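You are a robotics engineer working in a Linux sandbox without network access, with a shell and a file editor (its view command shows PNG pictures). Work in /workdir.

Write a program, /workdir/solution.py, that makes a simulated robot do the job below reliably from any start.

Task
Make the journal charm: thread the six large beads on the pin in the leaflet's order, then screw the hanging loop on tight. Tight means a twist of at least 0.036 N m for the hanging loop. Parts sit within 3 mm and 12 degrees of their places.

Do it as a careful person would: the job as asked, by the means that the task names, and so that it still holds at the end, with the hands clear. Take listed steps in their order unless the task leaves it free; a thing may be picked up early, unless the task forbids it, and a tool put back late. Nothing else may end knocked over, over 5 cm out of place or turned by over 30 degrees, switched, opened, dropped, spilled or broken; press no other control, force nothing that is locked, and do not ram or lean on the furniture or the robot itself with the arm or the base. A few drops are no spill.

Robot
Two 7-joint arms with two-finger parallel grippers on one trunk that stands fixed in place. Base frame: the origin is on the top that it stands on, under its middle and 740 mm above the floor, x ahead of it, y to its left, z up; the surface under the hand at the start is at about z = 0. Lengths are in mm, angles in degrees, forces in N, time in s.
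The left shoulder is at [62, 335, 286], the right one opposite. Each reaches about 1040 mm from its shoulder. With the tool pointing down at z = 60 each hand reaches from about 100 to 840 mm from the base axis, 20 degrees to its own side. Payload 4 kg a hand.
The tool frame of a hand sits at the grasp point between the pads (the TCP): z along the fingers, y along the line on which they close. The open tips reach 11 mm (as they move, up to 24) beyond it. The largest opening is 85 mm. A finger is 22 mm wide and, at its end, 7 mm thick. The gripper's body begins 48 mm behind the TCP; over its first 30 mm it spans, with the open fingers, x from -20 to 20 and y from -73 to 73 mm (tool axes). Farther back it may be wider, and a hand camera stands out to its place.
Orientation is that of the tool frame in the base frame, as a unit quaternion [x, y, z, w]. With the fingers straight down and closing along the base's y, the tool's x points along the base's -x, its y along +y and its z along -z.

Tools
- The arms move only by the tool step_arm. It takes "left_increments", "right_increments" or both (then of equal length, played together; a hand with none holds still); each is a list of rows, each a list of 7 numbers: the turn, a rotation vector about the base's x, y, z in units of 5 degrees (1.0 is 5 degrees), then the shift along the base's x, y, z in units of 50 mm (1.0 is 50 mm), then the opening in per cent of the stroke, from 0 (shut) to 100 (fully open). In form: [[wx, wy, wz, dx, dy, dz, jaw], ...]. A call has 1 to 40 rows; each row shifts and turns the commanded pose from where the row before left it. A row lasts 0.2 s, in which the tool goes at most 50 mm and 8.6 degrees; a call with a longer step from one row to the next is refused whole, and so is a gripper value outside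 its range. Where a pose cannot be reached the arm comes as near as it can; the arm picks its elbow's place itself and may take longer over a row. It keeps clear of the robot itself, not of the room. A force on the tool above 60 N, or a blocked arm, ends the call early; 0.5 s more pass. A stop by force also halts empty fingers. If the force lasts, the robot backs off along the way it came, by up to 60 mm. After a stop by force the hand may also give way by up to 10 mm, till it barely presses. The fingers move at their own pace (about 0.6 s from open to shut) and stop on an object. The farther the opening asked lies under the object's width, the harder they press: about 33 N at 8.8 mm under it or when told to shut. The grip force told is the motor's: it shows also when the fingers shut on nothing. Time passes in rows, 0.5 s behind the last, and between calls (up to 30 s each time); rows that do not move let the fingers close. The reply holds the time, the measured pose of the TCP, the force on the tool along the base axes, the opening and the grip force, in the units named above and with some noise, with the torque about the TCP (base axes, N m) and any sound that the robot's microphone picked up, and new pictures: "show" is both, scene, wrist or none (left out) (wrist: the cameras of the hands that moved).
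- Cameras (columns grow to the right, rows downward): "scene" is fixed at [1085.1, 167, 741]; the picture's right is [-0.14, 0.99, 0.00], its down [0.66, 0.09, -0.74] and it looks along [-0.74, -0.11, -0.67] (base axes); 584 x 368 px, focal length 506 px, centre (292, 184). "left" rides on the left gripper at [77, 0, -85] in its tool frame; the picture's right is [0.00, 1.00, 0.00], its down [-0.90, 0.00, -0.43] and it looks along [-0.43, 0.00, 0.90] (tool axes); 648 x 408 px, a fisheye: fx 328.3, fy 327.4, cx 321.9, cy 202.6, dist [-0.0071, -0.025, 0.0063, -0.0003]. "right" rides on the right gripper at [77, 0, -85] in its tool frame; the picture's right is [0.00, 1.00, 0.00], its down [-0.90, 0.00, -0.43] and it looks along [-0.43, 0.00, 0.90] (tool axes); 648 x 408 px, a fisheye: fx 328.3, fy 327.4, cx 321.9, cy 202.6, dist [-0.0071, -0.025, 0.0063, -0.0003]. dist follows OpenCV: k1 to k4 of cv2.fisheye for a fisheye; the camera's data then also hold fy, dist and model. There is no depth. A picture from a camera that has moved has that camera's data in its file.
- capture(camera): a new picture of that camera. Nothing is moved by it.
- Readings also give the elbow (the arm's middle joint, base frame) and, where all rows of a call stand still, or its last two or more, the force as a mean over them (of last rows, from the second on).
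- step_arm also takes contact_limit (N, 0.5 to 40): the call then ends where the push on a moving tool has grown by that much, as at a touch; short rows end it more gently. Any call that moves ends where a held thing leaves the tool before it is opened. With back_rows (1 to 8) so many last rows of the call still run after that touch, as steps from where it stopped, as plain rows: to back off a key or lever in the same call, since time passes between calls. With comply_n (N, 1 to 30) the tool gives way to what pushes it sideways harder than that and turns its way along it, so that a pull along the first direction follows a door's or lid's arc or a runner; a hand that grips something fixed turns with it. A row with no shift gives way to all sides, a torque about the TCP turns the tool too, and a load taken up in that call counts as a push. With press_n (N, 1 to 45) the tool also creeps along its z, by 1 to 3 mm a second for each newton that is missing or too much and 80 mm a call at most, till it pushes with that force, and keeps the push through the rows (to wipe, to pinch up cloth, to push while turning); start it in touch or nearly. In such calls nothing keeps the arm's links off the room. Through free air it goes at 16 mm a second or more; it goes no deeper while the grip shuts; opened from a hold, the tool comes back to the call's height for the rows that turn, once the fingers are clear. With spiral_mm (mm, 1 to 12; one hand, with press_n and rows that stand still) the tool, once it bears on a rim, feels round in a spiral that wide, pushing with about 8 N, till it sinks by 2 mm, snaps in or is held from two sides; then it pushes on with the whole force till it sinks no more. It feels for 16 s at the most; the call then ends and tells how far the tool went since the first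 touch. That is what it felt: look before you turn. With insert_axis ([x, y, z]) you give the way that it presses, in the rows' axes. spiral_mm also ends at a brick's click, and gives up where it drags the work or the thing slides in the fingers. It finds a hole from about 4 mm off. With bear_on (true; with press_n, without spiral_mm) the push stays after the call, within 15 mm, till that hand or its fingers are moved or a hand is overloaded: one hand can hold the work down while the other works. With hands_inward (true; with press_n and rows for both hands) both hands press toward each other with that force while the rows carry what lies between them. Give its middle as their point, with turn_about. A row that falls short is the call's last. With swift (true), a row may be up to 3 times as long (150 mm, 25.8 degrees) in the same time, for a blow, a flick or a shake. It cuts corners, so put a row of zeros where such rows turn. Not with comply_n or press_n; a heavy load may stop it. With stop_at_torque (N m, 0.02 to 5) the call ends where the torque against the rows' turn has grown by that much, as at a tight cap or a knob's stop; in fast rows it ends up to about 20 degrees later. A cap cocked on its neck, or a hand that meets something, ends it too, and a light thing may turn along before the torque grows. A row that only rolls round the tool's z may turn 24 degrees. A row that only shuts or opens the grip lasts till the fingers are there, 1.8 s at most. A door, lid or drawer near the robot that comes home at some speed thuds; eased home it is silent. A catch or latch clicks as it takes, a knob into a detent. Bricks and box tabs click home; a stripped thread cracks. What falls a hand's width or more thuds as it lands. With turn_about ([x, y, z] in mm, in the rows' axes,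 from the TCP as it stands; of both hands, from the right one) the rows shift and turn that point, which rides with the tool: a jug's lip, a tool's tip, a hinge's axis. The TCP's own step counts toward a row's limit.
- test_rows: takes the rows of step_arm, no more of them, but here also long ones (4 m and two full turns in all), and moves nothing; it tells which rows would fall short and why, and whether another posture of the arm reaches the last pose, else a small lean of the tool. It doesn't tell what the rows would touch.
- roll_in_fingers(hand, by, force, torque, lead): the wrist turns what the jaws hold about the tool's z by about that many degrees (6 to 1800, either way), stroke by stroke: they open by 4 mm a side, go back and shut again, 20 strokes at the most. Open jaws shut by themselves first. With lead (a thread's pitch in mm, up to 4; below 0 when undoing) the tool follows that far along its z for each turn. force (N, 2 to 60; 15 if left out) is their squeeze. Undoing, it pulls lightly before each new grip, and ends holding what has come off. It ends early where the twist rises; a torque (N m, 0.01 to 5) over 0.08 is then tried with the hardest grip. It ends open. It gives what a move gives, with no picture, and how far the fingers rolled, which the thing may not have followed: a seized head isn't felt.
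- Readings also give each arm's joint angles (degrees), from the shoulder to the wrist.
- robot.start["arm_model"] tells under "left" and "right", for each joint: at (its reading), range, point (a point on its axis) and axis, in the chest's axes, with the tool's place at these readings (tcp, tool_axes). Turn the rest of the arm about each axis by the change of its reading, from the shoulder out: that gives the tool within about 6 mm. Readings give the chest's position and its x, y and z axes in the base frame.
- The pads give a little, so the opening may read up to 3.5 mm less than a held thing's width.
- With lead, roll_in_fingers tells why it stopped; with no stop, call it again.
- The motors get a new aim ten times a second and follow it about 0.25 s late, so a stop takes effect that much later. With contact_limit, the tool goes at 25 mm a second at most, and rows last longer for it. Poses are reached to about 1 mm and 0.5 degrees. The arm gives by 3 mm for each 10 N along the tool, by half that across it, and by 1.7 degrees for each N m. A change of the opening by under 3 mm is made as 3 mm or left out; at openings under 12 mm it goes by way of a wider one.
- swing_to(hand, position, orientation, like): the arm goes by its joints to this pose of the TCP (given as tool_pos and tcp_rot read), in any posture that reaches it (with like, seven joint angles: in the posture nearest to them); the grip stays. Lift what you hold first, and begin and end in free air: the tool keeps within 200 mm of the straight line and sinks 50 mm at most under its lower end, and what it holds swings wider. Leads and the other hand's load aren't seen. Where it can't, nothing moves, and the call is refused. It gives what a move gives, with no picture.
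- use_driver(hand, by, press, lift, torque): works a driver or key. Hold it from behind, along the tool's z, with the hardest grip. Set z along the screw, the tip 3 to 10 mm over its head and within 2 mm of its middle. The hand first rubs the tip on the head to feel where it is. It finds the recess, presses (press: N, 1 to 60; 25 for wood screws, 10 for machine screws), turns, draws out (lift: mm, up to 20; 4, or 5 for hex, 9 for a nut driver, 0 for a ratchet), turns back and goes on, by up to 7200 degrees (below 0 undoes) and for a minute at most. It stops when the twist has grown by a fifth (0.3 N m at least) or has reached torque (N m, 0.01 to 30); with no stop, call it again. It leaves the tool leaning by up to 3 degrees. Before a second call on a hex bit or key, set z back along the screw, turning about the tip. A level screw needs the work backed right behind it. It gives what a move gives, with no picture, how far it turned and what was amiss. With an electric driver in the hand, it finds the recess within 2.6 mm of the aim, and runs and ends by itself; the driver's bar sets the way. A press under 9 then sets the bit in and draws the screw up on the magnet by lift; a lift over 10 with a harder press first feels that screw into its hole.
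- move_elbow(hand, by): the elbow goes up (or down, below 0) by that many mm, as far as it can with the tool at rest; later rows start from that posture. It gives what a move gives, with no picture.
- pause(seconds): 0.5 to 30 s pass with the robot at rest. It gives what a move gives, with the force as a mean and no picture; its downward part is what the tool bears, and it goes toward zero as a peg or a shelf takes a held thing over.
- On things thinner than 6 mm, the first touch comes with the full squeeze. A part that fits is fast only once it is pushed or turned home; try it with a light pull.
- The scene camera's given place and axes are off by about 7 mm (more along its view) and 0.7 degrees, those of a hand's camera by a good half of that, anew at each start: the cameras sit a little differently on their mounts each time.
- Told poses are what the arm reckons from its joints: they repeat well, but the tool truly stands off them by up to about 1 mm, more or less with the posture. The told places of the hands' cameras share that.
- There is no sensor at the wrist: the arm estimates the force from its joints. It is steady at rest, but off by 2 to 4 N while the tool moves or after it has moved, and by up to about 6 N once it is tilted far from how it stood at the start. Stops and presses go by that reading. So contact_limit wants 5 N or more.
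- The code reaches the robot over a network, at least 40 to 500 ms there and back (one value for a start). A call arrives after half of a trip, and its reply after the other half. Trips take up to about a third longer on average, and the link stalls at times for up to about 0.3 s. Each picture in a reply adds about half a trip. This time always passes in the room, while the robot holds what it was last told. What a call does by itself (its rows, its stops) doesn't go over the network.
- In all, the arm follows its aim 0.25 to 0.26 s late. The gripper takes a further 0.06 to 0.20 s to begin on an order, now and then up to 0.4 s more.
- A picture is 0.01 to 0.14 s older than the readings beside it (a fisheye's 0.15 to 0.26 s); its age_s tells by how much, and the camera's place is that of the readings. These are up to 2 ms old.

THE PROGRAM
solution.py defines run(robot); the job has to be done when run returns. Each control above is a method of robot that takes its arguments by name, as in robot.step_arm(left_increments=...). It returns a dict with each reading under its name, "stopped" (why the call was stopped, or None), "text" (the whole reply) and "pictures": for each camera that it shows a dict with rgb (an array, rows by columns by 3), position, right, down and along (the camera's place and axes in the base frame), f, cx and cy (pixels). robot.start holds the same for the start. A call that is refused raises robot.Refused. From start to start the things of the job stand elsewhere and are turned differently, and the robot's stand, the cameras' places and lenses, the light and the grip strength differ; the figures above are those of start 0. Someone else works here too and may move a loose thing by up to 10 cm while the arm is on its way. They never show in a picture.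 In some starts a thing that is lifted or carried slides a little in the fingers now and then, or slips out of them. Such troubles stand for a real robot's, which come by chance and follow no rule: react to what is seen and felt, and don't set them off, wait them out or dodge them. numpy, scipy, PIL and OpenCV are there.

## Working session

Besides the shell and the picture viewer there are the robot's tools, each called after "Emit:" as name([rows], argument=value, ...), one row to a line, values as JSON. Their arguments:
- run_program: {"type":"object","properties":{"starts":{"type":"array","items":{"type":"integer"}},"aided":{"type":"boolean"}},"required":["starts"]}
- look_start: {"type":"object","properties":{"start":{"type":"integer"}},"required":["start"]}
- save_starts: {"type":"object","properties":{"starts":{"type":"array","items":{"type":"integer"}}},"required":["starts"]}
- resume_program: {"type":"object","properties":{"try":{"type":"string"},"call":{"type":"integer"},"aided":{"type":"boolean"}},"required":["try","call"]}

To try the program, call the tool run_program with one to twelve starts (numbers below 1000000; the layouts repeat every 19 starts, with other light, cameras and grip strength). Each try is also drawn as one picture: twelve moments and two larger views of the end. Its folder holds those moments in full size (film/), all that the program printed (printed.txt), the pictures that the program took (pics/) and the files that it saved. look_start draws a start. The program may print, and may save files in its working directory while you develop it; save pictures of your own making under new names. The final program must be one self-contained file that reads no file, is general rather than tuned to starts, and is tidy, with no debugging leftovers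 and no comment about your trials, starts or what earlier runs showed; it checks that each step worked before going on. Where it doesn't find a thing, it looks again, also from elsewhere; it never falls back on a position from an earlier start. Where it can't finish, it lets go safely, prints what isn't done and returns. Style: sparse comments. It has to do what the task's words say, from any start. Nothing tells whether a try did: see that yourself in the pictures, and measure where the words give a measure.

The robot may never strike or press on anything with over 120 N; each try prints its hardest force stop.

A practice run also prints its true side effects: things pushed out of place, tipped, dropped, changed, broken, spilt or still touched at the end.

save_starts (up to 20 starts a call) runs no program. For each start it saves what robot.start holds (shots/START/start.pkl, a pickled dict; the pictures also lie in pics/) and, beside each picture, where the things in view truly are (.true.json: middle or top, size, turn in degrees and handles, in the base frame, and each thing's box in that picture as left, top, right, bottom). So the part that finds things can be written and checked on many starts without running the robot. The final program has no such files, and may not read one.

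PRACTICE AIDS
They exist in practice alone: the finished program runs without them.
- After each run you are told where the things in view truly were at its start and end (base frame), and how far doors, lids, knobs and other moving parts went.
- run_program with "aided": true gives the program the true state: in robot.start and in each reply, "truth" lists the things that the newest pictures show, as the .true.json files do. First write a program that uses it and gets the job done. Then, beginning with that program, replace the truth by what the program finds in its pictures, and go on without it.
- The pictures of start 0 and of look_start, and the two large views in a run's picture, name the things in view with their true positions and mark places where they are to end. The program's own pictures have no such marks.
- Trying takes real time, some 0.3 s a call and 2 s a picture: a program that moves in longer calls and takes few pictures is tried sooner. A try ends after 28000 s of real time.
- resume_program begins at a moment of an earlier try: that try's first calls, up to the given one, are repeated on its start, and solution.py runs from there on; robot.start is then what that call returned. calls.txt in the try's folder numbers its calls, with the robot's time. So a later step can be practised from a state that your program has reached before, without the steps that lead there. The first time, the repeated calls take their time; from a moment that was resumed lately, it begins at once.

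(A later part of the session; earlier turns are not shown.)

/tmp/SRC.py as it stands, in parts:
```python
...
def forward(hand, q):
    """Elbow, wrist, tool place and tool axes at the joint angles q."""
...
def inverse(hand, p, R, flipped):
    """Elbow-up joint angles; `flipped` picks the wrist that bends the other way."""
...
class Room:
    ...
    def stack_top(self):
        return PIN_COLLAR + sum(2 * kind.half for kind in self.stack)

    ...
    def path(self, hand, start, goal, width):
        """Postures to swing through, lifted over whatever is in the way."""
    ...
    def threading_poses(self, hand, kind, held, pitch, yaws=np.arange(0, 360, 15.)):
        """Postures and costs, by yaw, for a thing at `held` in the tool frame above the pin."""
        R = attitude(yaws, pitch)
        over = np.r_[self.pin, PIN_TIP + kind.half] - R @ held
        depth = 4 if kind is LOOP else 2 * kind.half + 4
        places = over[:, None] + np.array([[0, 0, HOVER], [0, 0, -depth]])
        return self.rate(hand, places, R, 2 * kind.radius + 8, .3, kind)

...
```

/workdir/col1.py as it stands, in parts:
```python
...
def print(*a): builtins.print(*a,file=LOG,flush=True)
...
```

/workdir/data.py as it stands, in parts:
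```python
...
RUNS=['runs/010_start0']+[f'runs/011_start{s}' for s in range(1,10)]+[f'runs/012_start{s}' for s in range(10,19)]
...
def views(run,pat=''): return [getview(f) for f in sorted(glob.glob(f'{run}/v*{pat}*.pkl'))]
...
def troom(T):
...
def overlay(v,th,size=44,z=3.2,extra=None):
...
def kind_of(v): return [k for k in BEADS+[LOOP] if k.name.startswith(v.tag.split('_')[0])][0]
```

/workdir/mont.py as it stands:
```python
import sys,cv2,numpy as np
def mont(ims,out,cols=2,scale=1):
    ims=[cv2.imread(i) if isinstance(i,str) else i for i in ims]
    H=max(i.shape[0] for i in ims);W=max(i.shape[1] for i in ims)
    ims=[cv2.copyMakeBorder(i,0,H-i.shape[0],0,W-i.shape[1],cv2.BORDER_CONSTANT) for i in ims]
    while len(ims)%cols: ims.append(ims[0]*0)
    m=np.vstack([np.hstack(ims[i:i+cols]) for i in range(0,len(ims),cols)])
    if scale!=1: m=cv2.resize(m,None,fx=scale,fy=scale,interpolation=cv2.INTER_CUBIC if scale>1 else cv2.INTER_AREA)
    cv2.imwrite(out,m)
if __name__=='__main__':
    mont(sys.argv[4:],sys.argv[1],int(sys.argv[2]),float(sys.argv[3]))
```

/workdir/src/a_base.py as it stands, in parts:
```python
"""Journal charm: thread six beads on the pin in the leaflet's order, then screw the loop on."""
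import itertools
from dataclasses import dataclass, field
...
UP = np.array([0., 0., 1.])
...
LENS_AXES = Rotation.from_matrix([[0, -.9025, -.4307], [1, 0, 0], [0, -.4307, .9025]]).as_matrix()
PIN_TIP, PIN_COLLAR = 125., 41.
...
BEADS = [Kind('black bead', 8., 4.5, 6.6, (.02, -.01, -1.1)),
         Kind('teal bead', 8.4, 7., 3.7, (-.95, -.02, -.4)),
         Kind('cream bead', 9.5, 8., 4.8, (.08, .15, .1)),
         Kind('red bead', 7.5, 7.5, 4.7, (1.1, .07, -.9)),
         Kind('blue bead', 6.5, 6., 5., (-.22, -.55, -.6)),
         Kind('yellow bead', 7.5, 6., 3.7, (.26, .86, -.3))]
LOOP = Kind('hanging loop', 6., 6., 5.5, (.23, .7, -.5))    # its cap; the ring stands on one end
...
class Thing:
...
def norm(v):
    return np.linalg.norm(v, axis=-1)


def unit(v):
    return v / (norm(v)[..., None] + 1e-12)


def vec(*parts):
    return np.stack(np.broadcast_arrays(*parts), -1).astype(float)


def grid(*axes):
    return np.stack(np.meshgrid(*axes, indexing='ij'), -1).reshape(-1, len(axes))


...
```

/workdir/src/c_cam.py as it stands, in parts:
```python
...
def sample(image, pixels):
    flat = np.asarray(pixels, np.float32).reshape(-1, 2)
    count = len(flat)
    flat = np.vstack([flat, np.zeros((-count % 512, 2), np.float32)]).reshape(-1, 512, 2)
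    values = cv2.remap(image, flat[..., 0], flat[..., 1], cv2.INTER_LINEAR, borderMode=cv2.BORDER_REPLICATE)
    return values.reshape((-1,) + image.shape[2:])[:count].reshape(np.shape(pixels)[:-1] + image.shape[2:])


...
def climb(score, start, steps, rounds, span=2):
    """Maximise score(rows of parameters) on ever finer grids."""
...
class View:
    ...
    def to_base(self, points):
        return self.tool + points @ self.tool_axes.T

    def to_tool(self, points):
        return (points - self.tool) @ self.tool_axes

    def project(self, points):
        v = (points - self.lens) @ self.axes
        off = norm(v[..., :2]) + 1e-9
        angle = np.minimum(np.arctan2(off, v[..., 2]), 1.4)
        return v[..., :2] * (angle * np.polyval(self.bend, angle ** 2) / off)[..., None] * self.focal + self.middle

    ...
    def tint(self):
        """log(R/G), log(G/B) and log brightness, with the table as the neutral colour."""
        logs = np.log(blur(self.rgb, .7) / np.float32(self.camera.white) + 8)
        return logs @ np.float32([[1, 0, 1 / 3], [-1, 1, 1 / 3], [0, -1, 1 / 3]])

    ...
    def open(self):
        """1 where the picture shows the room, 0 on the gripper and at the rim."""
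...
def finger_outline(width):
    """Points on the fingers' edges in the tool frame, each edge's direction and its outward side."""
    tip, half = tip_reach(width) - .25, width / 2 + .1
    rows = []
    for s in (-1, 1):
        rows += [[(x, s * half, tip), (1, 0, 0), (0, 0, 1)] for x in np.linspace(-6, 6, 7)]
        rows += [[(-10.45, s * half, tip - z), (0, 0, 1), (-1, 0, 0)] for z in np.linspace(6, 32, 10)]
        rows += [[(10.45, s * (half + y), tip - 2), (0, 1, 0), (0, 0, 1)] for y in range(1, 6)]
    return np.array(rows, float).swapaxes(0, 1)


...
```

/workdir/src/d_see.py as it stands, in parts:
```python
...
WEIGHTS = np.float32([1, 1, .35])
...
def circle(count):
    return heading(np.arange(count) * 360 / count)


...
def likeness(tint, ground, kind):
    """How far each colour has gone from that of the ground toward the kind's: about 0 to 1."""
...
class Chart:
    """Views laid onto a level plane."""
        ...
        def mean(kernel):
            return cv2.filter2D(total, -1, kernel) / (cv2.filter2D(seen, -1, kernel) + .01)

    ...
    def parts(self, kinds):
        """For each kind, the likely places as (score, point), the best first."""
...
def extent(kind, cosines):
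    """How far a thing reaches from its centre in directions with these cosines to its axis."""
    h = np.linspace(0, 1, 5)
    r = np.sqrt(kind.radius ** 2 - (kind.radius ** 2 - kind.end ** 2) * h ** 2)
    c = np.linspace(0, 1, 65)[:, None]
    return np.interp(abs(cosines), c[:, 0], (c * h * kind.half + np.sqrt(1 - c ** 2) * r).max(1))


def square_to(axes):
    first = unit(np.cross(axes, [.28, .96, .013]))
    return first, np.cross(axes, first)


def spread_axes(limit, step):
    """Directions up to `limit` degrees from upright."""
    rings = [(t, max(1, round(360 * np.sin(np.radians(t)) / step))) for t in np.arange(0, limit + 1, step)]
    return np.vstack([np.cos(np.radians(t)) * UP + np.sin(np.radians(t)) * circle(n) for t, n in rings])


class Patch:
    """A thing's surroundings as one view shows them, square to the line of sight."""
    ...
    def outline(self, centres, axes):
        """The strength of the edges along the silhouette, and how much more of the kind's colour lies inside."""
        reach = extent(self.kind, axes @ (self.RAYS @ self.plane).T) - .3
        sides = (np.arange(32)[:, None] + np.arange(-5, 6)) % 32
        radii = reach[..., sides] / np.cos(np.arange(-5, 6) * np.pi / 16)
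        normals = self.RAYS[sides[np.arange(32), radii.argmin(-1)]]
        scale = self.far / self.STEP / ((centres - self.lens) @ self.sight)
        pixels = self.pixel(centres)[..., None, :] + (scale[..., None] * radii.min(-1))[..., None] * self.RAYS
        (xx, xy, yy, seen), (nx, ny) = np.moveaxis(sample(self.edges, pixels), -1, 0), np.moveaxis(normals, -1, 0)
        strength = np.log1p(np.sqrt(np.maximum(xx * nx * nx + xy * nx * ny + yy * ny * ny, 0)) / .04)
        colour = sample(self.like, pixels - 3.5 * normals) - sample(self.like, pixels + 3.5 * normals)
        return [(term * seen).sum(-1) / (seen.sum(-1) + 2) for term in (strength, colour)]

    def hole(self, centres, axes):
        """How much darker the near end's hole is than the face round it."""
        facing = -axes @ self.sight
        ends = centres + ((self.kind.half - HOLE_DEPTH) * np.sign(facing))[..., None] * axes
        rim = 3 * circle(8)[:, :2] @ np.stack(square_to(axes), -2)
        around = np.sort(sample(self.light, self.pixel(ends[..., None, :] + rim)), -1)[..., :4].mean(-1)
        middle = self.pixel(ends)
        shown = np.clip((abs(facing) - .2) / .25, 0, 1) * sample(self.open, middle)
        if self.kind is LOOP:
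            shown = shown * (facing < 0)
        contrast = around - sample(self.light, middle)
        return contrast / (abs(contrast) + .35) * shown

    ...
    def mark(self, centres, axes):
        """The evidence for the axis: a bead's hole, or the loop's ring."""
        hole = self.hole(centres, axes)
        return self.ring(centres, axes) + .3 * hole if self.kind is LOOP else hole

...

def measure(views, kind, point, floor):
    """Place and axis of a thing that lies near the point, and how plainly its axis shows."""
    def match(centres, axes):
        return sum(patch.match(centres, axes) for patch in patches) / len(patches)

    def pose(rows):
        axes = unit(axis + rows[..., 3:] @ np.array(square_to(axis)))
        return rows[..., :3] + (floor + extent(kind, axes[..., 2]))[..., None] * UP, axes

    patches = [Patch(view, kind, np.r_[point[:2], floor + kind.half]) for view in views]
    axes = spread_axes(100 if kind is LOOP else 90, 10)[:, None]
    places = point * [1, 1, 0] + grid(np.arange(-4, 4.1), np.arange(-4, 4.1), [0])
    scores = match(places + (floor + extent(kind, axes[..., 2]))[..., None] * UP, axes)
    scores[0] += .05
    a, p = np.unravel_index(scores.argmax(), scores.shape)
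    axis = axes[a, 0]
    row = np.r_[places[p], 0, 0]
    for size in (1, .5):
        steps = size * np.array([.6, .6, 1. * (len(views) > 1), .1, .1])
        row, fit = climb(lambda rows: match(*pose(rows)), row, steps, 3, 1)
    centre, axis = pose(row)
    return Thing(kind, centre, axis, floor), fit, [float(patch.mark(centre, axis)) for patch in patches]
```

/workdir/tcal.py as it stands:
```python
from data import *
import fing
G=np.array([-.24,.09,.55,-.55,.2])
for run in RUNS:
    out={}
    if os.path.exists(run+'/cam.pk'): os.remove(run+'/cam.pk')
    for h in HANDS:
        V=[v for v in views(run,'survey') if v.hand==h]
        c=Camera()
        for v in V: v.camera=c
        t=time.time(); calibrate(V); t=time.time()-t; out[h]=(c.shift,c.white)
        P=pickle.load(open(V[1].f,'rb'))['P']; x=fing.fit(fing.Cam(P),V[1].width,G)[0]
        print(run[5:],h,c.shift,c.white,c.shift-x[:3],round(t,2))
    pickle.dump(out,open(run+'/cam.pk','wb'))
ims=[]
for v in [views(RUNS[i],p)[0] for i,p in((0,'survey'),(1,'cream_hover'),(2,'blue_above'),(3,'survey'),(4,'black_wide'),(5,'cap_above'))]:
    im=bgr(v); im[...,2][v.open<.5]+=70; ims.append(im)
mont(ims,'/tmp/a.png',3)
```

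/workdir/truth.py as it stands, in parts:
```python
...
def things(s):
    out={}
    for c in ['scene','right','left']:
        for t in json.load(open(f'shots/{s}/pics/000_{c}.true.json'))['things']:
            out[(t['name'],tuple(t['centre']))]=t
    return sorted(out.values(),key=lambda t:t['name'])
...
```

View /tmp/a.png

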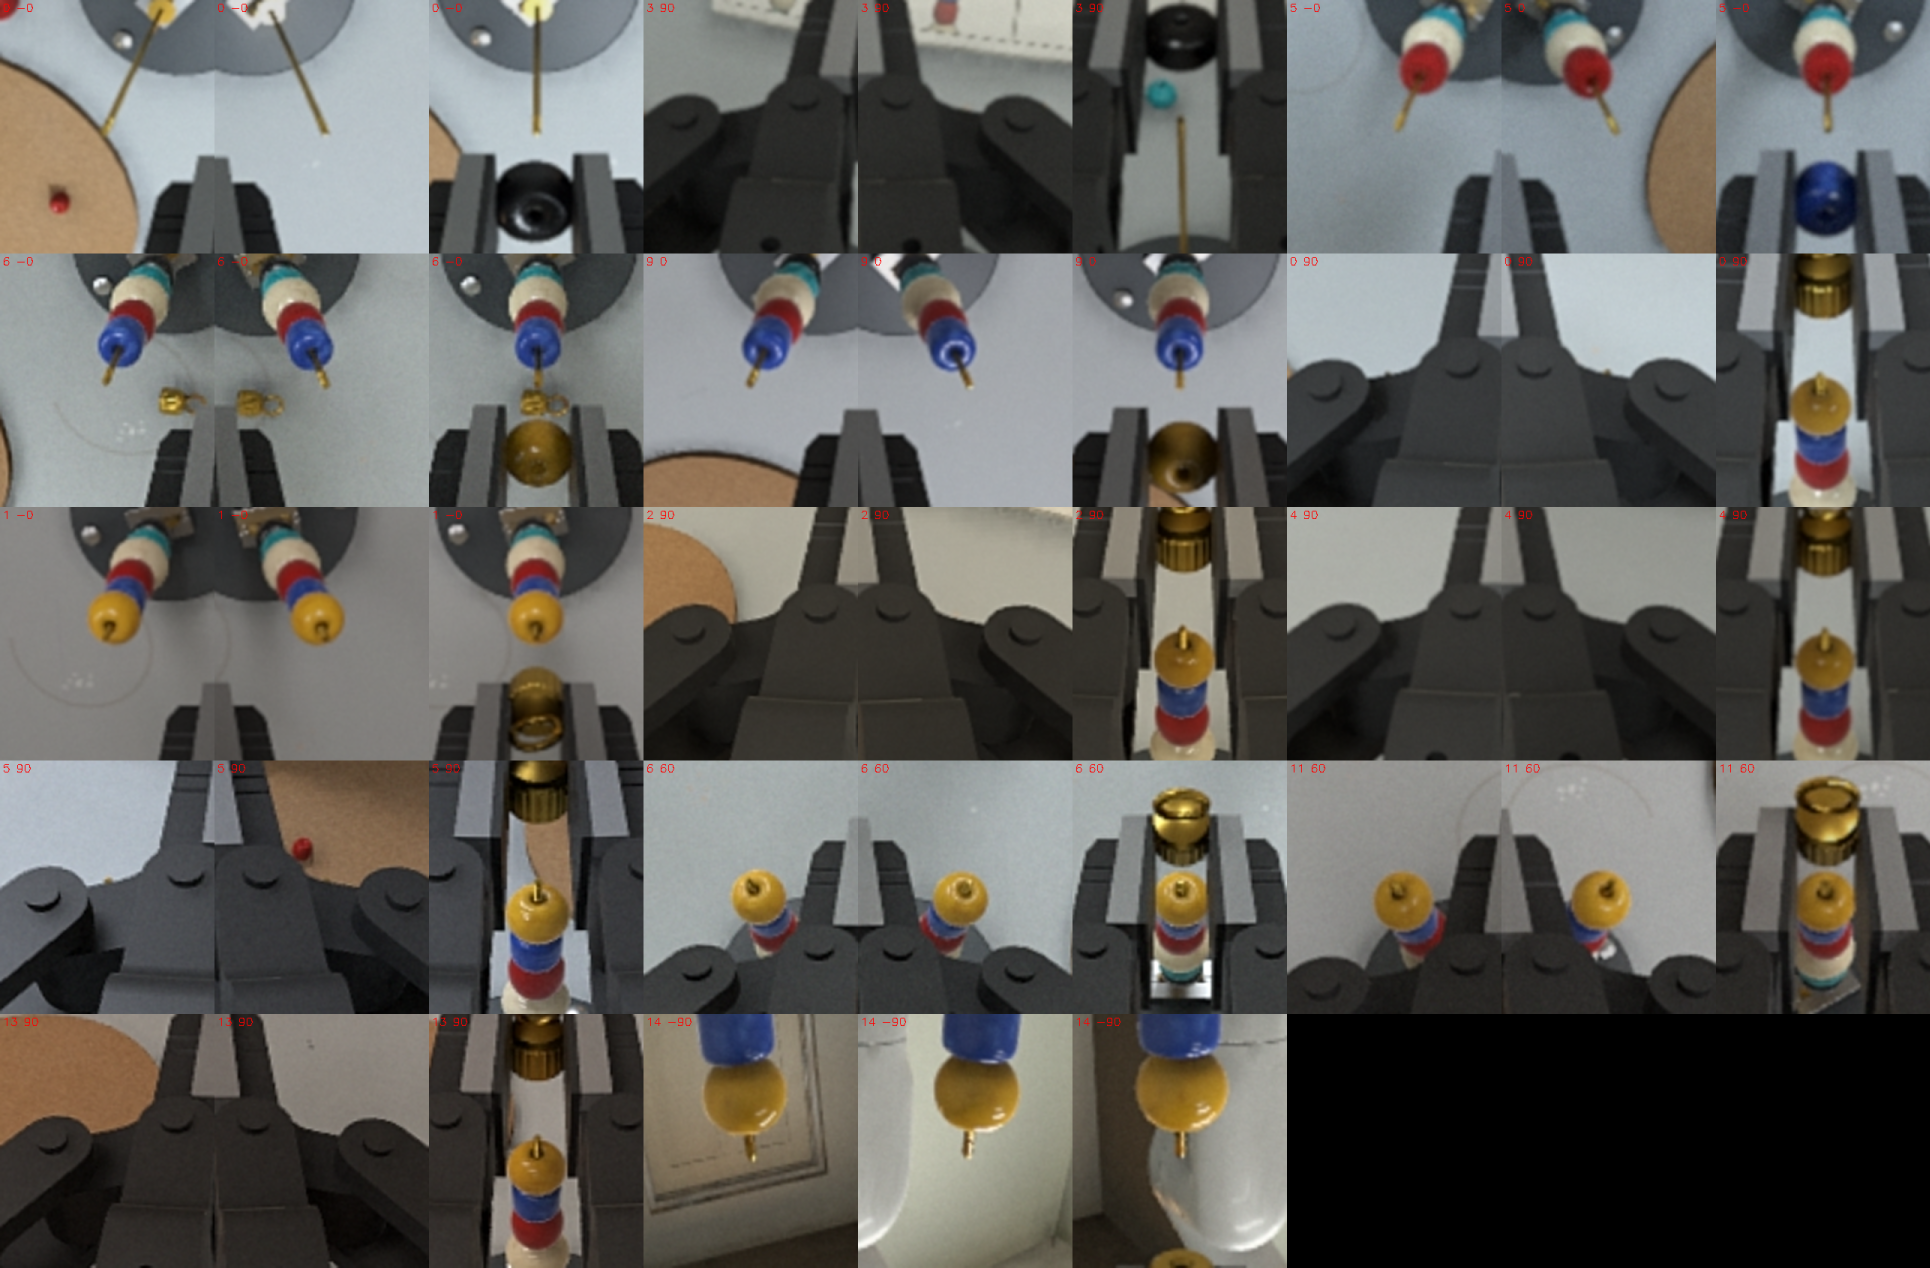

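```bash
cd /workdir && python - <<'E'
s=open('/workdir/src/d_see.py').read()
a=s.index('def measure(')
s=s[:a]+'''def resting(kind, places, axes):
    """Centres of a thing that rests on these points."""
    return places + extent(kind, axes[..., 2])[..., None] * UP


def find_axis(views, kind, point):
    """The axis of a thing that rests near the point, and how plainly it shows in the better views."""
    patches = [Patch(view, kind, point + kind.half * UP) for view in views]
    axes, spots = spread_axes(100 if kind is LOOP else 90, 10), [point] * len(views)
    for step, span in ((1., 4), (.35, 3)):
        offsets = step * grid(*[np.arange(-span, span + 1)] * 2, [0])
        scores = np.array([patch.match(resting(kind, spot + offsets, axes[:, None]), axes[:, None])
                           for patch, spot in zip(patches, spots)])
        leaning = np.minimum(abs(axes[:, 2] * norm(axes[:, :2])), .3)
        best = (scores.max(2).mean(0) - (1. if kind is LOOP else .15) * leaning).argmax()
        axis, spots = axes[best], spots + offsets[scores[:, best].argmax(1)]
        axes = unit(axis + .05 * grid(*[np.arange(-3, 4)] * 2) @ np.array(square_to(axis)))
    marks = sorted(patch.mark(resting(kind, spot, axis), axis) for patch, spot in zip(patches, spots))
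    if axis[2] > np.cos(np.radians(15)):
        axis = UP.copy()
    elif abs(axis[2]) < np.sin(np.radians(12)):
        axis = unit(axis * [1, 1, 0])
    return axis, np.mean(marks[-2:])


def find_centre(views, kind, point, axis):
    """The centre, at the height of the given one, and how well the kind's colour fills the outline there."""
    def match(shifts):
        return sum(patch.match(point + vec(*shifts.T, 0), axis) for patch in patches)

    patches = [Patch(view, kind, point) for view in views]
    shift, _ = climb(match, np.zeros(2), (.6, .6), 1, 8)
    shift, fit = climb(match, shift, (.3, .3), 3)
    centre = point + np.r_[shift, 0]
    return centre, np.mean([patch.outline(centre, axis)[1] for patch in patches]), fit / len(views)


def find_in_hand(views, kind, held, axis):
    """Centre and axis of the gripped thing in the tool frame; the distance from the lens is taken as known."""
    patches = [Patch(view.from_tool(), kind, held) for view in views]
    across = np.array([unit(np.cross(patches[0].sight, [0, 1, 0])), [0, 1, 0]])
    turns, best = np.array(square_to(axis)), np.zeros(4)
    for step, spans in ((1., (8, 1, 4)), (.35, (3, 2, 2))):
        shifts = best[:2] + step * grid(*[np.arange(-n, n + 1) for n in spans[:2]])
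        leans = best[2:] + .2 * step * grid(*[np.arange(-spans[2], spans[2] + 1)] * 2)
        scores = sum(p.match(held + shifts @ across, unit(axis + leans @ turns)[:, None]) for p in patches)
        scores = scores / len(patches) - .25 * norm(leans)[:, None] - .02 * norm(shifts)
        lean, shift = np.unravel_index(scores.argmax(), scores.shape)
        best = np.r_[shifts[shift], leans[lean]]
    return held + best[:2] @ across, unit(axis + best[2:] @ turns)


def find_pin(views, room, doubt):
    """The pin's place from its bare length and the top bead, or None; `doubt` is how far off it may be."""
    def shaft(places):
        points, strengths = vec(places[:, :1], places[:, 1:], heights), []
        for view in views:
            side = 2.4 * unit(np.cross(UP, points - view.lens))
            pixels = view.project(np.array([points, points - side, points + side]))
            middle, *sides = sample(view.tint, pixels) * WEIGHTS
            seen = sample(view.open, pixels).min(0)
            strengths.append((np.log1p(norm(sides - middle).min(0) / .1) * seen).sum(1) / (seen.sum(1) + 2))
        return np.mean(strengths, 0)

    def match(places):
        bead = [sum(patch.outline(vec(*places.T, level), UP)) for patch in patches]
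        return bare * shaft(places) + (1 - bare) * np.mean(bead or [0], 0) / 2

    heights = np.linspace(room.stack_top() + 3, PIN_TIP - 1.5, 12)
    bare = np.clip((PIN_TIP - room.stack_top()) / 30, .3, 1)
    patches = []
    if bare < 1:
        level = room.stack_top() - room.stack[-1].half
        patches = [Patch(view, room.stack[-1], np.r_[room.pin, level]) for view in views]
    place, _ = climb(lambda p: match(p) - .03 * (norm(p - room.pin) / doubt) ** 2, room.pin, (.4, .4), 1, 25)
    place, fit = climb(lambda p: match(p) - .03 * (norm(p - room.pin) / doubt) ** 2, place, (.2, .2), 2)
    return place, fit


def colour_at(view, kind, centre):
    """The share of the kind's colour where such a thing would be."""
    ground = np.float32([0, 0, np.median(view.tint[..., 2][view.open > 0])])
    offsets = np.vstack([r * kind.radius * circle(12)[:, :2] for r in (.4, .55, .7)])
    pixels = view.project(centre + offsets @ np.array(square_to(unit(centre - view.lens))))
    seen = sample(view.open, pixels)
    return (likeness(sample(view.tint, pixels), ground, kind) * seen).sum() / (seen.sum() + 2)
'''
s=s.replace("return contrast / (abs(contrast) + .35) * shown","return np.maximum(contrast / (abs(contrast) + .35), -.5 * facing ** 4) * shown")
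s=s.replace("reach = extent(self.kind, axes @ (self.RAYS @ self.plane).T) - .3","reach = extent(self.kind, axes @ (self.RAYS @ self.plane).T) - .35")
open('/workdir/src/d_see.py','w').write(s)
s=open('/workdir/src/c_cam.py').read()
s=s.replace('''    def project(self''','''    def from_tool(self):
        """The same view with the tool frame as its world."""
        view = copy.copy(self)
        view.tool, view.tool_axes, view.axes = np.zeros(3), np.eye(3), LENS_AXES
        return view

    def project(self''')
open('/workdir/src/c_cam.py','w').write(s)
s=open('/workdir/src/a_base.py').read()
s=s.replace("import itertools","import copy\nimport itertools")
open('/workdir/src/a_base.py','w').write(s)
E
cat > tclose.py <<'E'
from data import *
K=BEADS+[LOOP]
res={k:[] for k in K}
for i,run in enumerate(RUNS):
    if i%2!=int(sys.argv[1]) and sys.argv[1]!='2': continue
    AV=views(run); stack=[]
    for j,v in enumerate(AV):
        tags=[u.tag.split('_')[-1] for u in AV[j:j+9]]
        if tags!='hover side pre grip above pin pin near done'.split(): continue
        hov,side,pre,grip,above,p1,p2,near,done=AV[j:j+9]
        k=kind_of(v); r=troom(side.truth); r.stack=BEADS[:K.index(k)]
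        if k not in r.things: continue
        tr=r.things[k]; V=[hov,side]
        if norm(troom(v.truth).things[k].centre-troom(pre.truth).things[k].centre)>2: continue
        t=time.time()
        P=Chart(V,r,tr.centre,50,1,tr.floor+k.half).parts([k])[k]
        pt=np.r_[P[0][1][:2],tr.floor]
        ax,mk=find_axis(V,k,pt)
        if k is LOOP and ax@tr.axis<0: tr=Thing(k,tr.centre+11*tr.axis,-tr.axis,tr.floor)
        ang=np.degrees(np.arccos(min(1,abs(ax@tr.axis))))
        if ang>20: print(i,k.name,'AXIS',ax,mk); ax=tr.axis
        c,col,fit=find_centre(V,k,resting(k,pt,ax),ax)
        ofit=find_centre(V,k,resting(k,pt+(6-2*tr.floor)*UP,ax),ax)[2]
        c2,col2,_=find_centre([pre],k,c,ax)
        held=pre.to_tool(c2); h0=held*[1,0,1]; a0=ax@pre.tool_axes
        h,a=find_in_hand([above,p1,p2],k,h0,a0); dh=(h-h0); da=np.degrees(np.arccos(min(1,a@a0)))
        T=r.pin.copy(); r.pin=T+[1.5,-1]
        pin,pf=find_pin([above,p1,p2],r,5); r.pin=T
        fw=unit(np.cross(above.tool_axes[:,1],-UP)); ep=np.r_[pin-T,0]
        cc=np.r_[T,r.stack_top()+k.half+(3 if k is LOOP else 0)]
        row=np.r_[ang,mk,col,fit-ofit,((c-tr.centre)@v.tool_axes)[:2],((c2-c)@v.tool_axes)[:2],col2,dh[0],dh[1],da,ep@fw,ep@above.tool_axes[:,1],pf,colour_at(above,k,cc),colour_at(done,k,cc),time.time()-t]
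        res[k].append(row)
        if norm(ep)>1.6 or da>10 or norm(dh)>1.2 or fit<ofit: print(i,k.name[:4],row,round(np.degrees(np.arctan2(above.tool_axes[2,0],-above.tool_axes[2,2]))))
print('   ang mark col floor | ex ey | prex prey col2 | dhx dhy da | pinx piny pf | before after t')
for k in K:
    a=np.array(res[k]); print(k.name,len(a)); print('  mean',a.mean(0),'\n  std ',a.std(0),'\n  min ',a.min(0),'\n  max ',a.max(0))
E
python tclose.py 2
```

```text
0 teal [ 0.    0.68  0.65  0.25 -0.37 -0.48 -0.38  0.37  0.47 -0.28 -0.35 13.42  0.73 -0.54  1.24  0.    0.63  0.81] 0
0 yell [ 0.    0.77  0.87  0.38  0.92  0.71 -0.37  0.04  0.84 -1.34  0.    4.    0.98  0.1   1.55  0.07  0.89  0.7 ] 0
1 blac [ 0.    0.81  0.5   0.46  0.3   0.56 -1.31 -0.23  0.33  1.34  0.    4.85  0.57  0.14  1.41  0.11  0.78  0.66] 0
2 yell [ 0.    0.74  0.86  0.48  0.93  0.83 -0.18 -0.72  0.85  0.    0.   19.53  0.55  0.14  1.55  0.07  0.9   1.15] 0
3 black bead AXIS [-0.47 -0.34  0.82] 0.20174087584018707
6 crea [ 0.    0.72  0.82  0.34  1.55 -0.37  0.11  0.63  0.67 -0.29  0.    0.    1.43 -0.72  1.39  0.    0.81  0.57] 0
6 hang [ 0.86  0.75  0.69  0.65 -0.03 -0.   -0.8   0.15  0.43  2.53  0.   11.31  0.6   0.2   1.36  0.63  0.87  0.95] 60
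7 red  [ 0.    0.73  0.76  0.43  0.46 -0.7  -0.56  0.24  0.75  0.    0.35  0.    1.43 -0.72  1.48  0.01  0.72  0.61] 0
7 hang [ 2.    0.9   0.72  0.25  0.95  1.07 -0.13 -0.1   0.59 -0.27 -0.7   0.    2.47  1.1   0.47  0.58  0.89  1.  ] 90
9 blac [ 0.    0.69  0.58  0.16  1.22 -0.11 -0.68  0.52  0.61 -0.32  0.65  0.    1.49  0.77  1.26  0.21  0.23  0.59] 0
9 blac [ 0.    0.7   0.56  0.48  1.    0.67 -0.19 -0.11  0.51 -0.29  0.    0.    1.81  0.47  1.26  0.26  0.82  0.61] 0
9 teal [ 0.    0.74  0.84  0.38  1.29  0.5  -0.73  0.11  0.85  0.    0.    0.    1.67  0.51  1.27  0.    0.85  0.61] 0
9 blue [ 0.    0.74  0.74  0.23  1.1   1.2  -0.16  0.16  0.76  0.    0.    4.    2.1   0.26  1.47  0.    0.8   0.57] 0
10 crea [ 0.    0.76  0.57  0.45  0.49  1.63  0.82 -0.23  0.58 -1.35  0.    0.    0.96  0.67  1.28  0.    0.74  0.54] 0
11 blac [ 0.    0.77  0.51  0.43  0.83 -0.53 -0.26 -0.15  0.47  0.    0.    0.    1.72 -0.41  1.34  0.17  0.69  0.58] 0
11 blue [ 0.    0.79  0.73  0.38  0.95 -0.33 -0.67  0.1   0.6   0.29  0.    7.41  1.6  -0.22  1.55  0.    0.75  0.58] 0
13 crea [ 0.    0.68  0.84  0.4   1.21  0.36 -0.43 -0.16  0.73  0.    0.   11.31  0.99  0.29  1.47  0.    0.76  0.58] 0
15 crea [ 0.    0.69  0.74 -0.1  -0.42  1.   -0.41 -0.19  0.78  0.    0.    4.    0.04  0.14  1.27  0.    0.8   0.57] 0
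15 yell [ 0.    0.82  0.86  0.55  0.03  0.47  0.27 -0.12  0.82 -1.05  0.35  0.    0.44 -0.09  1.35  0.01  0.92  1.15] 15
16 hang [ 3.86  0.9   0.76  0.37  1.05 -0.82 -0.35  0.32  0.71  0.    0.35  4.   -9.12  0.34  0.31  0.43  0.87  1.02] 90
17 crea [ 0.    0.76  0.72  0.67  0.43  0.16  0.28 -0.18  0.59 -1.29  0.    0.    1.12 -0.07  1.28  0.    0.74  0.63] 0
18 blac [ 0.    0.67  0.56  0.5   1.    0.04 -0.53 -0.06  0.59  0.    0.    3.43  1.85 -0.33  1.18  0.3   0.76  0.66] 0
18 yell [ 0.    0.73  0.85  0.41  1.7  -0.22 -0.98  0.6   0.84  0.    0.   13.42  1.19 -0.2   1.43  0.06  0.91  0.68] 0
   ang mark col floor | ex ey | prex prey col2 | dhx dhy da | pinx piny pf | before after t
black bead 20
  mean [ 3.06  0.71  0.54  0.38  0.26  0.26 -0.34 -0.03  0.49  0.09  0.05  0.76  0.8   0.04  1.25  0.14  0.7   0.63] 
  std  [13.33  0.12  0.06  0.13  0.57  0.68  0.43  0.29  0.11  0.52  0.19  1.54  0.61  0.47  0.21  0.07  0.2   0.09] 
  min  [ 0.    0.2   0.41  0.16 -0.62 -0.87 -1.31 -0.56  0.22 -0.82 -0.35  0.   -0.42 -0.57  0.41  0.    0.    0.53] 
  max  [61.18  0.81  0.63  0.66  1.27  1.72  0.54  0.52  0.68  1.34  0.65  4.85  1.85  1.02  1.46  0.3   0.83  0.87]
teal bead 18
  mean [ 0.    0.75  0.82  0.57  0.54  0.   -0.23  0.06  0.8  -0.08 -0.06  2.71  0.89 -0.04  1.32  0.    0.81  0.61] 
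  std  [0.   0.03 0.05 0.17 0.45 0.56 0.28 0.27 0.08 0.13 0.2  3.4  0.45 0.51 0.05 0.   0.09 0.08] 
  min  [ 0.    0.68  0.65  0.25 -0.37 -1.37 -0.73 -0.35  0.47 -0.29 -0.65  0.   -0.28 -1.01  1.24  0.    0.51  0.54] 
  max  [ 0.    0.79  0.86  0.93  1.29  1.02  0.3   0.54  0.87  0.    0.35 13.42  1.67  0.78  1.42  0.    0.89  0.82]
cream bead 19
  mean [ 0.    0.73  0.73  0.27  0.58  0.19 -0.1  -0.02  0.64 -0.27  0.02  2.13  0.91 -0.13  1.33  0.    0.72  0.61] 
  std  [0.   0.03 0.11 0.21 0.52 0.62 0.42 0.32 0.11 0.39 0.08 3.58 0.34 0.44 0.09 0.   0.08 0.05] 
  min  [ 0.    0.68  0.54 -0.1  -0.51 -0.89 -0.88 -0.51  0.43 -1.35  0.    0.    0.04 -0.78  1.17  0.    0.47  0.54] 
  max  [ 0.    0.81  0.88  0.82  1.55  1.63  0.82  0.7   0.8   0.    0.35 11.31  1.43  0.81  1.48  0.01  0.81  0.76]
red bead 20
  mean [ 0.    0.7   0.76  0.45  0.17 -0.16 -0.45  0.06  0.73  0.07 -0.    1.45  0.75 -0.01  1.39  0.01  0.74  0.6 ] 
  std  [0.   0.04 0.11 0.19 0.54 0.38 0.42 0.35 0.12 0.14 0.25 2.26 0.49 0.32 0.11 0.   0.2  0.03] 
  min  [ 0.    0.62  0.49  0.21 -1.07 -0.72 -1.13 -0.47  0.44  0.   -0.35  0.   -0.4  -0.72  1.13  0.    0.01  0.53] 
  max  [0.   0.76 0.87 0.88 1.35 0.51 0.45 0.77 0.87 0.53 0.7  5.65 1.43 0.72 1.54 0.01 0.89 0.65]
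blue bead 19
  mean [ 0.    0.72  0.73  0.37  0.08  0.1  -0.15  0.05  0.7   0.    0.    4.04  0.87 -0.06  1.49  0.    0.76  0.61] 
  std  [0.   0.05 0.01 0.18 0.63 0.57 0.34 0.3  0.08 0.15 0.11 2.91 0.54 0.41 0.11 0.   0.11 0.04] 
  min  [ 0.    0.65  0.71  0.14 -1.07 -0.91 -0.72 -0.46  0.52 -0.53 -0.35  0.   -0.31 -0.74  1.29  0.    0.32  0.56] 
  max  [0.   0.81 0.77 0.91 1.1  1.2  0.42 0.67 0.81 0.29 0.35 8.4  2.1  0.74 1.65 0.01 0.83 0.68]
yellow bead 19
  mean [ 0.    0.78  0.84  0.44  0.52  0.23 -0.29  0.05  0.79 -0.17  0.02  2.79  0.63  0.02  1.43  0.05  0.87  0.72] 
  std  [0.   0.03 0.04 0.11 0.52 0.57 0.37 0.31 0.09 0.37 0.14 5.1  0.41 0.29 0.1  0.02 0.11 0.15] 
  min  [ 0.    0.73  0.68  0.25 -0.51 -0.7  -1.24 -0.72  0.47 -1.34 -0.35  0.    0.   -0.47  1.15  0.01  0.42  0.54] 
  max  [ 0.    0.83  0.87  0.62  1.7   1.8   0.27  0.6   0.88  0.    0.35 19.53  1.5   0.71  1.55  0.09  0.92  1.15]
hanging loop 17
  mean [ 2.07  0.81  0.65  0.39  0.07  0.04 -0.04 -0.    0.52  0.04 -0.01  3.69 -0.04  0.05  0.69  0.26  0.86  1.17] 
  std  [1.14 0.22 0.13 0.15 0.59 0.43 0.35 0.28 0.17 0.66 0.55 3.55 2.34 0.46 0.39 0.19 0.04 0.19] 
  min  [ 0.    0.    0.31  0.04 -1.13 -0.82 -0.8  -0.67  0.05 -0.51 -1.    0.   -9.12 -1.13  0.31  0.1   0.74  0.95] 
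  max  [ 3.86  0.99  0.76  0.7   1.05  1.07  0.45  0.47  0.71  2.53  1.   11.31  2.47  1.1   1.47  0.65  0.91  1.73]
```

```bash
cd /workdir && sed -i 's/tip, half = tip_reach(width) - .25, width \/ 2 + .1/tip, half = tip_reach(width) - .25, width \/ 2 - .27/' src/c_cam.py && python tcal.py >/dev/null && cat > v9.py <<'E'
from data import *
ims=[];K=BEADS+[LOOP]
for i,name in((0,'teal'),(2,'yellow'),(18,'yellow'),(13,'cream'),(6,'hanging'),(1,'black'),(10,'cream'),(17,'cream'),(0,'yellow')):
    v=views(RUNS[i],name+'_above')[-1]; k=kind_of(v); t=[t for t in v.truth.values() if k.name in t['name'] and 'small' not in t['name']][0]
    pre=views(RUNS[i],name+'_pre')[-1]; tr=troom(pre.truth).things[k]
    c2=find_centre([pre],k,tr.centre,tr.axis)[0]; h0=pre.to_tool(c2)*[1,0,1]; a0=tr.axis@pre.tool_axes
    h,a=find_in_hand([v]+views(RUNS[i],name+'_pin')[-2:],k,h0,a0)
    print(i,name,t['tilt'],v.to_tool(np.array(t['centre'])),h0,h,a)
    ims.append(overlay(v,Thing(k,v.to_base(h),v.tool_axes@a),extra=Thing(k,v.to_base(h0),v.tool_axes@a0),z=2.4))
for i in range(19):
    for v in views(RUNS[i],'done'):
        if v.tag.startswith('cap'): continue
        k=kind_of(v); r=troom(v.truth); r.stack=BEADS[:K.index(k)]; cc=np.r_[r.pin,r.stack_top()+k.half+(3 if k is LOOP else 0)]
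        c=colour_at(v,k,cc)
        if c<.55:
            t=[t for t in v.truth.values() if k.name in t['name'] and 'small' not in t['name']][0]
            print(i,k.name,round(c,2),cc,t['centre']); ims.append(overlay(v,Thing(k,cc),z=2.4))
mont(ims,'/tmp/a.png',9)
E
python v9.py
```

```text
0 teal 12 [ 0.08  0.24 17.5 ] [-0.59  0.   18.5 ] [-0.59 -0.65 18.5 ] [-0.25  0.26 -0.93]
2 yellow 1 [ 0.25 -0.01 18.7 ] [ 0.71  0.   19.2 ] [ 0.71  0.35 19.2 ] [ 0.02  0.26 -0.97]
18 yellow 0 [ 0.26 -0.11 19.4 ] [ 0.49  0.   19.4 ] [ 0.49  0.   19.4 ] [-0.02  0.14 -0.99]
13 cream 1 [ 0.96  0.15 16.9 ] [ 0.92  0.   17.2 ] [ 0.92  0.   17.2 ] [-0.05 -0.19 -0.98]
6 hanging 0 [11.76 -0.05 17.81] [ 6.57  0.   21.5 ] [ 9.09  0.   23.12] [ 0.75  0.03 -0.66]
1 black 1 [-0.13 -0.25 20.2 ] [-0.76  0.   20.7 ] [ 0.34 -0.35 21.48] [ 0.01  0.   -1.  ]
10 cream 2 [ 0.74 -0.92 15.8 ] [ 1.51  0.   17.71] [ 0.16  0.   16.76] [ 0.  0. -1.]
17 cream 3 [ 0.25 -0.26 15.4 ] [ 0.9 -0.  17.6] [-0.39  0.   16.57] [-0. -0. -1.]
0 yellow 0 [ 0.38  0.28 17.4 ] [ 0.64  0.   20.1 ] [-0.7   0.   19.14] [ 0.  0. -1.]
3 black bead 0.0 [500.   45.   45.5] [500.0, 45.0, 46.0]
5 cream bead 0.0 [205. 100.  72.] [299.0, -306.0, 8.0]
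7 teal bead 0.53 [500.  45.  57.] [500.0, 45.0, 57.0]
9 black bead 0.21 [500.   45.   45.5] [472.0, -50.0, 5.0]
10 red bead 0.01 [500.   45.   87.5] [474.0, -38.0, 8.0]
16 cream bead 0.5 [255.   0.  72.] [255.0, 0.0, 58.0]
16 red bead 0.41 [255.    0.   87.5] [255.0, 0.0, 74.0]
16 blue bead 0.34 [255.   0. 101.] [255.0, 0.0, 87.0]
16 yellow bead 0.43 [255.   0. 113.] [255.0, 0.0, 99.0]
```

View /tmp/a.png

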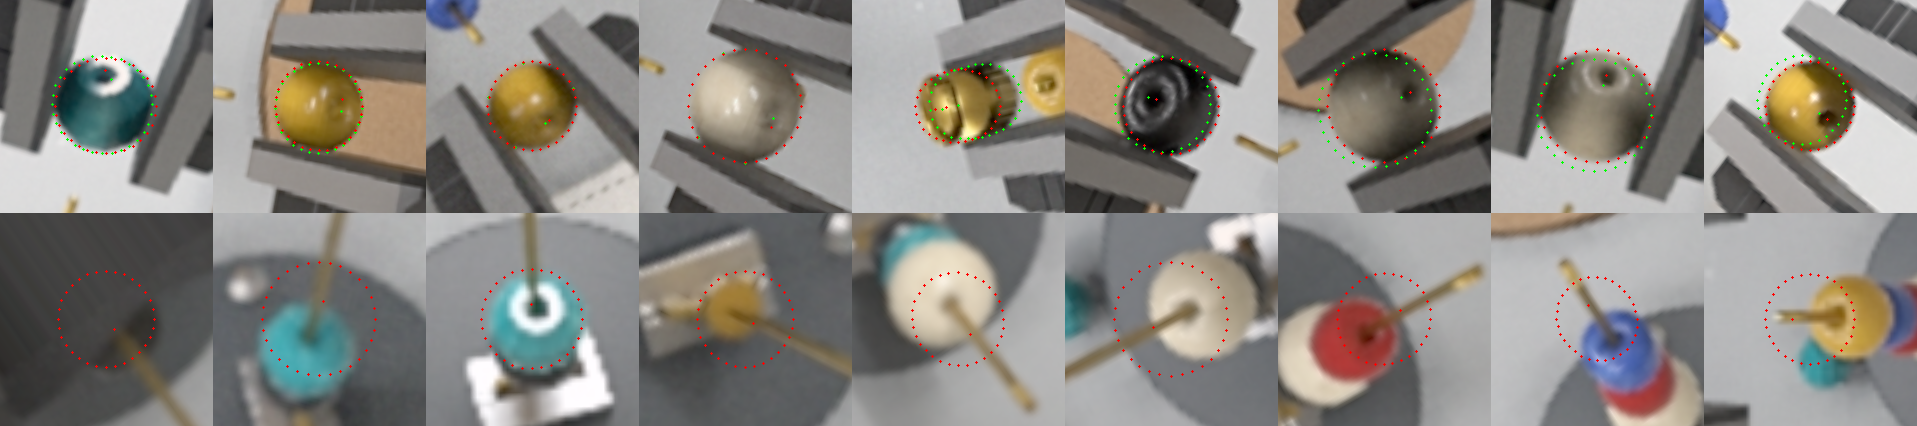

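```bash
cd /workdir && grep -n -i -B3 -A2 "refus" runs/011_start8/calls.txt | cut -c1-420 | head -30; tail -22 runs/011_start8/log.txt 2>/dev/null | cut -c1-250; tail -12 runs/012_start12/log.txt | cut -c1-250;  tail -14 runs/012_start13/log.txt | cut -c1-300; tail -5 runs/012_start13/printed.txt; tail -12 runs/012_start13/calls.txt | cut -c1-400
```

```text
  width 14.9 26.1
  above [ 0.2 -0.3 -0.3] [73.2 33.   0.  86.9 -0.  60.1  1.8] [72.3 33.1 -1.3 86.8  1.  60.2  1.3] 14.9
  near [ 0.4  0.  -0.1] [206.0, 150.0, 135.0] 0
  in 0 0 16.600000000000023 [-1.2, 1.0, 1.4]
  lowered 16.0 [-1.2, 1.0, 1.2]
  done [205.0, 150.0, 113.0] 0
hanging [409.1 283.1   6. ] [-0.4 -0.9  0. ] cost 24.3 left [ 6.   0.  19.5] 90.0 363.2
  at [-0.2  0.1  0.3]
  width 11.5 27.3
TROUBLE no free way for the left arm
hanging no grip
time 378.7
  width 12.2 15.3
  above [ 0.2  0.1 -0.1] [ 82.   67.5   0.   88.8 -96.4 -92.8  23.6] [ 82.3  67.6   0.8  88.6 -96.7 -92.4  23.8] 12.2
  near [0.1 0.  0. ] [450.0, 95.0, 141.0] 0
  in 0 0 4.383426510265707 [1.1, 0.0, -1.8]
  done [450.0, 95.0, 133.0] 0
450.0 None [449.9  95.5 148.2] [0.0, -2.6, 0.8] 18.6 [450.0, 95.0, 132.0] -14.0
450.0 None [450.2  95.1 147.1] [-0.2, -2.8, 0.6] 18.6 [450.0, 95.0, 132.0] -105.0
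450.0 None [449.6  95.3 146.2] [-0.7, -0.9, 0.4] 18.6 [450.0, 95.0, 131.0] 165.0
450.0 None [449.8  95.  147.1] [-0.1, -2.3, 2.0] 18.6 [450.0, 95.0, 131.0] 74.0
  STOP 598.4 the twist at the wrist rose to the torque asked for
370.0 the twist at the wrist rose to the torque asked for [449.8  95.3 147.1] [0.9, -3.1, 0.8] 18.6 [450.0, 95.0, 130.0] 33.0
  STOP 610.5 the twist at the wrist rose to the torque asked for
2.0 the twist at the wrist rose to the torque asked for [449.9  95.2 145.9] [-0.6, -2.5, 2.6] 18.6 [450.0, 95.0, 130.0] 28.0
time 620.4
220 471.2 s roll_in_fingers
221 471.9 s step_arm
222 513.9 s roll_in_fingers
223 514.7 s step_arm
224 548.2 s roll_in_fingers
225 549.0 s step_arm
226 598.4 s roll_in_fingers
227 599.2 s step_arm
228 610.5 s roll_in_fingers
229 611.8 s step_arm
230 616.2 s swing_to
231 620.4 s swing_to
```

```bash
cd /workdir && grep -n -B6 -A6 TROUBLE runs/011_start8/log.txt | cut -c1-300; cat runs/011_start8/printed.txt | tail; tail -8 runs/011_start8/calls.txt; cat > tpath.py <<'E'
from data import *
for i in (8,12):
    v=views(RUNS[i],'hanging_grip')[0]; r=troom(v.truth); r.stack=BEADS; th=r.things.pop(LOOP); h=v.hand
    p=v.tool+70*UP; q0=inverse(h,p,v.tool_axes,v.q[5]<0); r.joints[h]=q0
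    held=v.to_tool(th.centre)*[1,0,1]
    for pitch in (90,):
        q,c=r.threading_poses(h,LOOP,np.array([6,0,19.5]),pitch); c=c+.02*norm((q-q0)*[1,1,1,1,1,1,.3])
        print(i,h,q0,r.leaflet,r.pin)
        for j in np.argsort(c)[:5]:
            if not np.isfinite(c[j]): break
            try:
                P=r.path(h,q0,q[j],12); print('  ',c[j],q[j]); 
                for w in P: print('       ',w,forward(h,w)[2])
            except Trouble as e: print('  ',c[j],q[j],e)
E
python tpath.py
```

```text
  near [-0.2  0.3  0. ] [255.0, 0.0, 135.0] 0
  in 0 0 16.19999999999996 [-0.7, 0.9, 0.9]
  lowered 16.0 [-0.6, 0.9, 0.9]
  done [255.0, 0.0, 113.0] 0
hanging [115.3  47.2   6. ] [0.9 0.5 0. ] cost 27.5 right [ 7.5  0.  20.8] 60.00000000000001 390.6
  at [ 0.4 -0.1 -0.2]
  width 12.1 20.8
TROUBLE it found no way there; nothing moved
hanging no grip
time 423.4
190 410.2 s step_arm
191 411.4 s step_arm
192 413.0 s step_arm
193 414.2 s step_arm
194 415.8 s step_arm
195 417.4 s swing_to
196 421.2 s swing_to
197 423.4 s step_arm
8 right [ 67.29  42.36   0.    94.97 -18.59  68.57 -25.39] Leaflet(foot=array([444.5, 115. ,   0. ]), facing=-180.0) [255.   0.]
   13.982746386405648 [  2.5   68.33   0.   132.28 101.73 -85.63  20.16] no free way for the right arm
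   14.298762654838349 [  7.15  65.45   0.   118.28 112.81 -88.55   3.44] no free way for the right arm
   16.915056743812748 [ 12.83  66.05   0.   104.05 121.79 -95.25  -8.4 ] no free way for the right arm
12 left [  6.55  25.15   0.   121.13  -0.28  33.65 105.7 ] Leaflet(foot=array([418.87,  30.41,   0.  ]), facing=-185.0) [205. 150.]
   14.26689118116264 [-18.73  66.16   0.   124.49 138.23 -82.01   7.07] no free way for the left arm
   14.508957713357987 [ -7.94  65.35   0.   114.86 142.94 -89.83   0.13] no free way for the left arm
   15.467012597998888 [-30.91  69.18   0.   134.27 133.44 -73.39  16.8 ]
        [-12.18 -10.     0.   100.     0.    90.    61.25] [295.8  380.89 390.71]
        [-18.42  10.67   0.   113.21  45.1   32.78  43.55] [486.41 597.13 280.9 ]
        [-24.67  31.34   0.   126.42  90.21 -24.45  25.85] [517.   398.9   93.36]
        [-30.91  52.     0.   139.63 135.31 -81.67   8.15] [210.05 168.84 237.  ]
        [-30.91  69.18   0.   134.27 133.44 -73.39  16.8 ] [210.05 168.84 147.  ]
   16.13694237081271 [135.63  70.06   0.   136.02  47.44  71.68 161.11] no free way for the left arm
   24.783007129010812 [  2.06  65.86   0.   105.69 147.65 -97.16  -4.51] no free way for the left armgrep: runs/011_start8/log.txt: No such file or directory
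```

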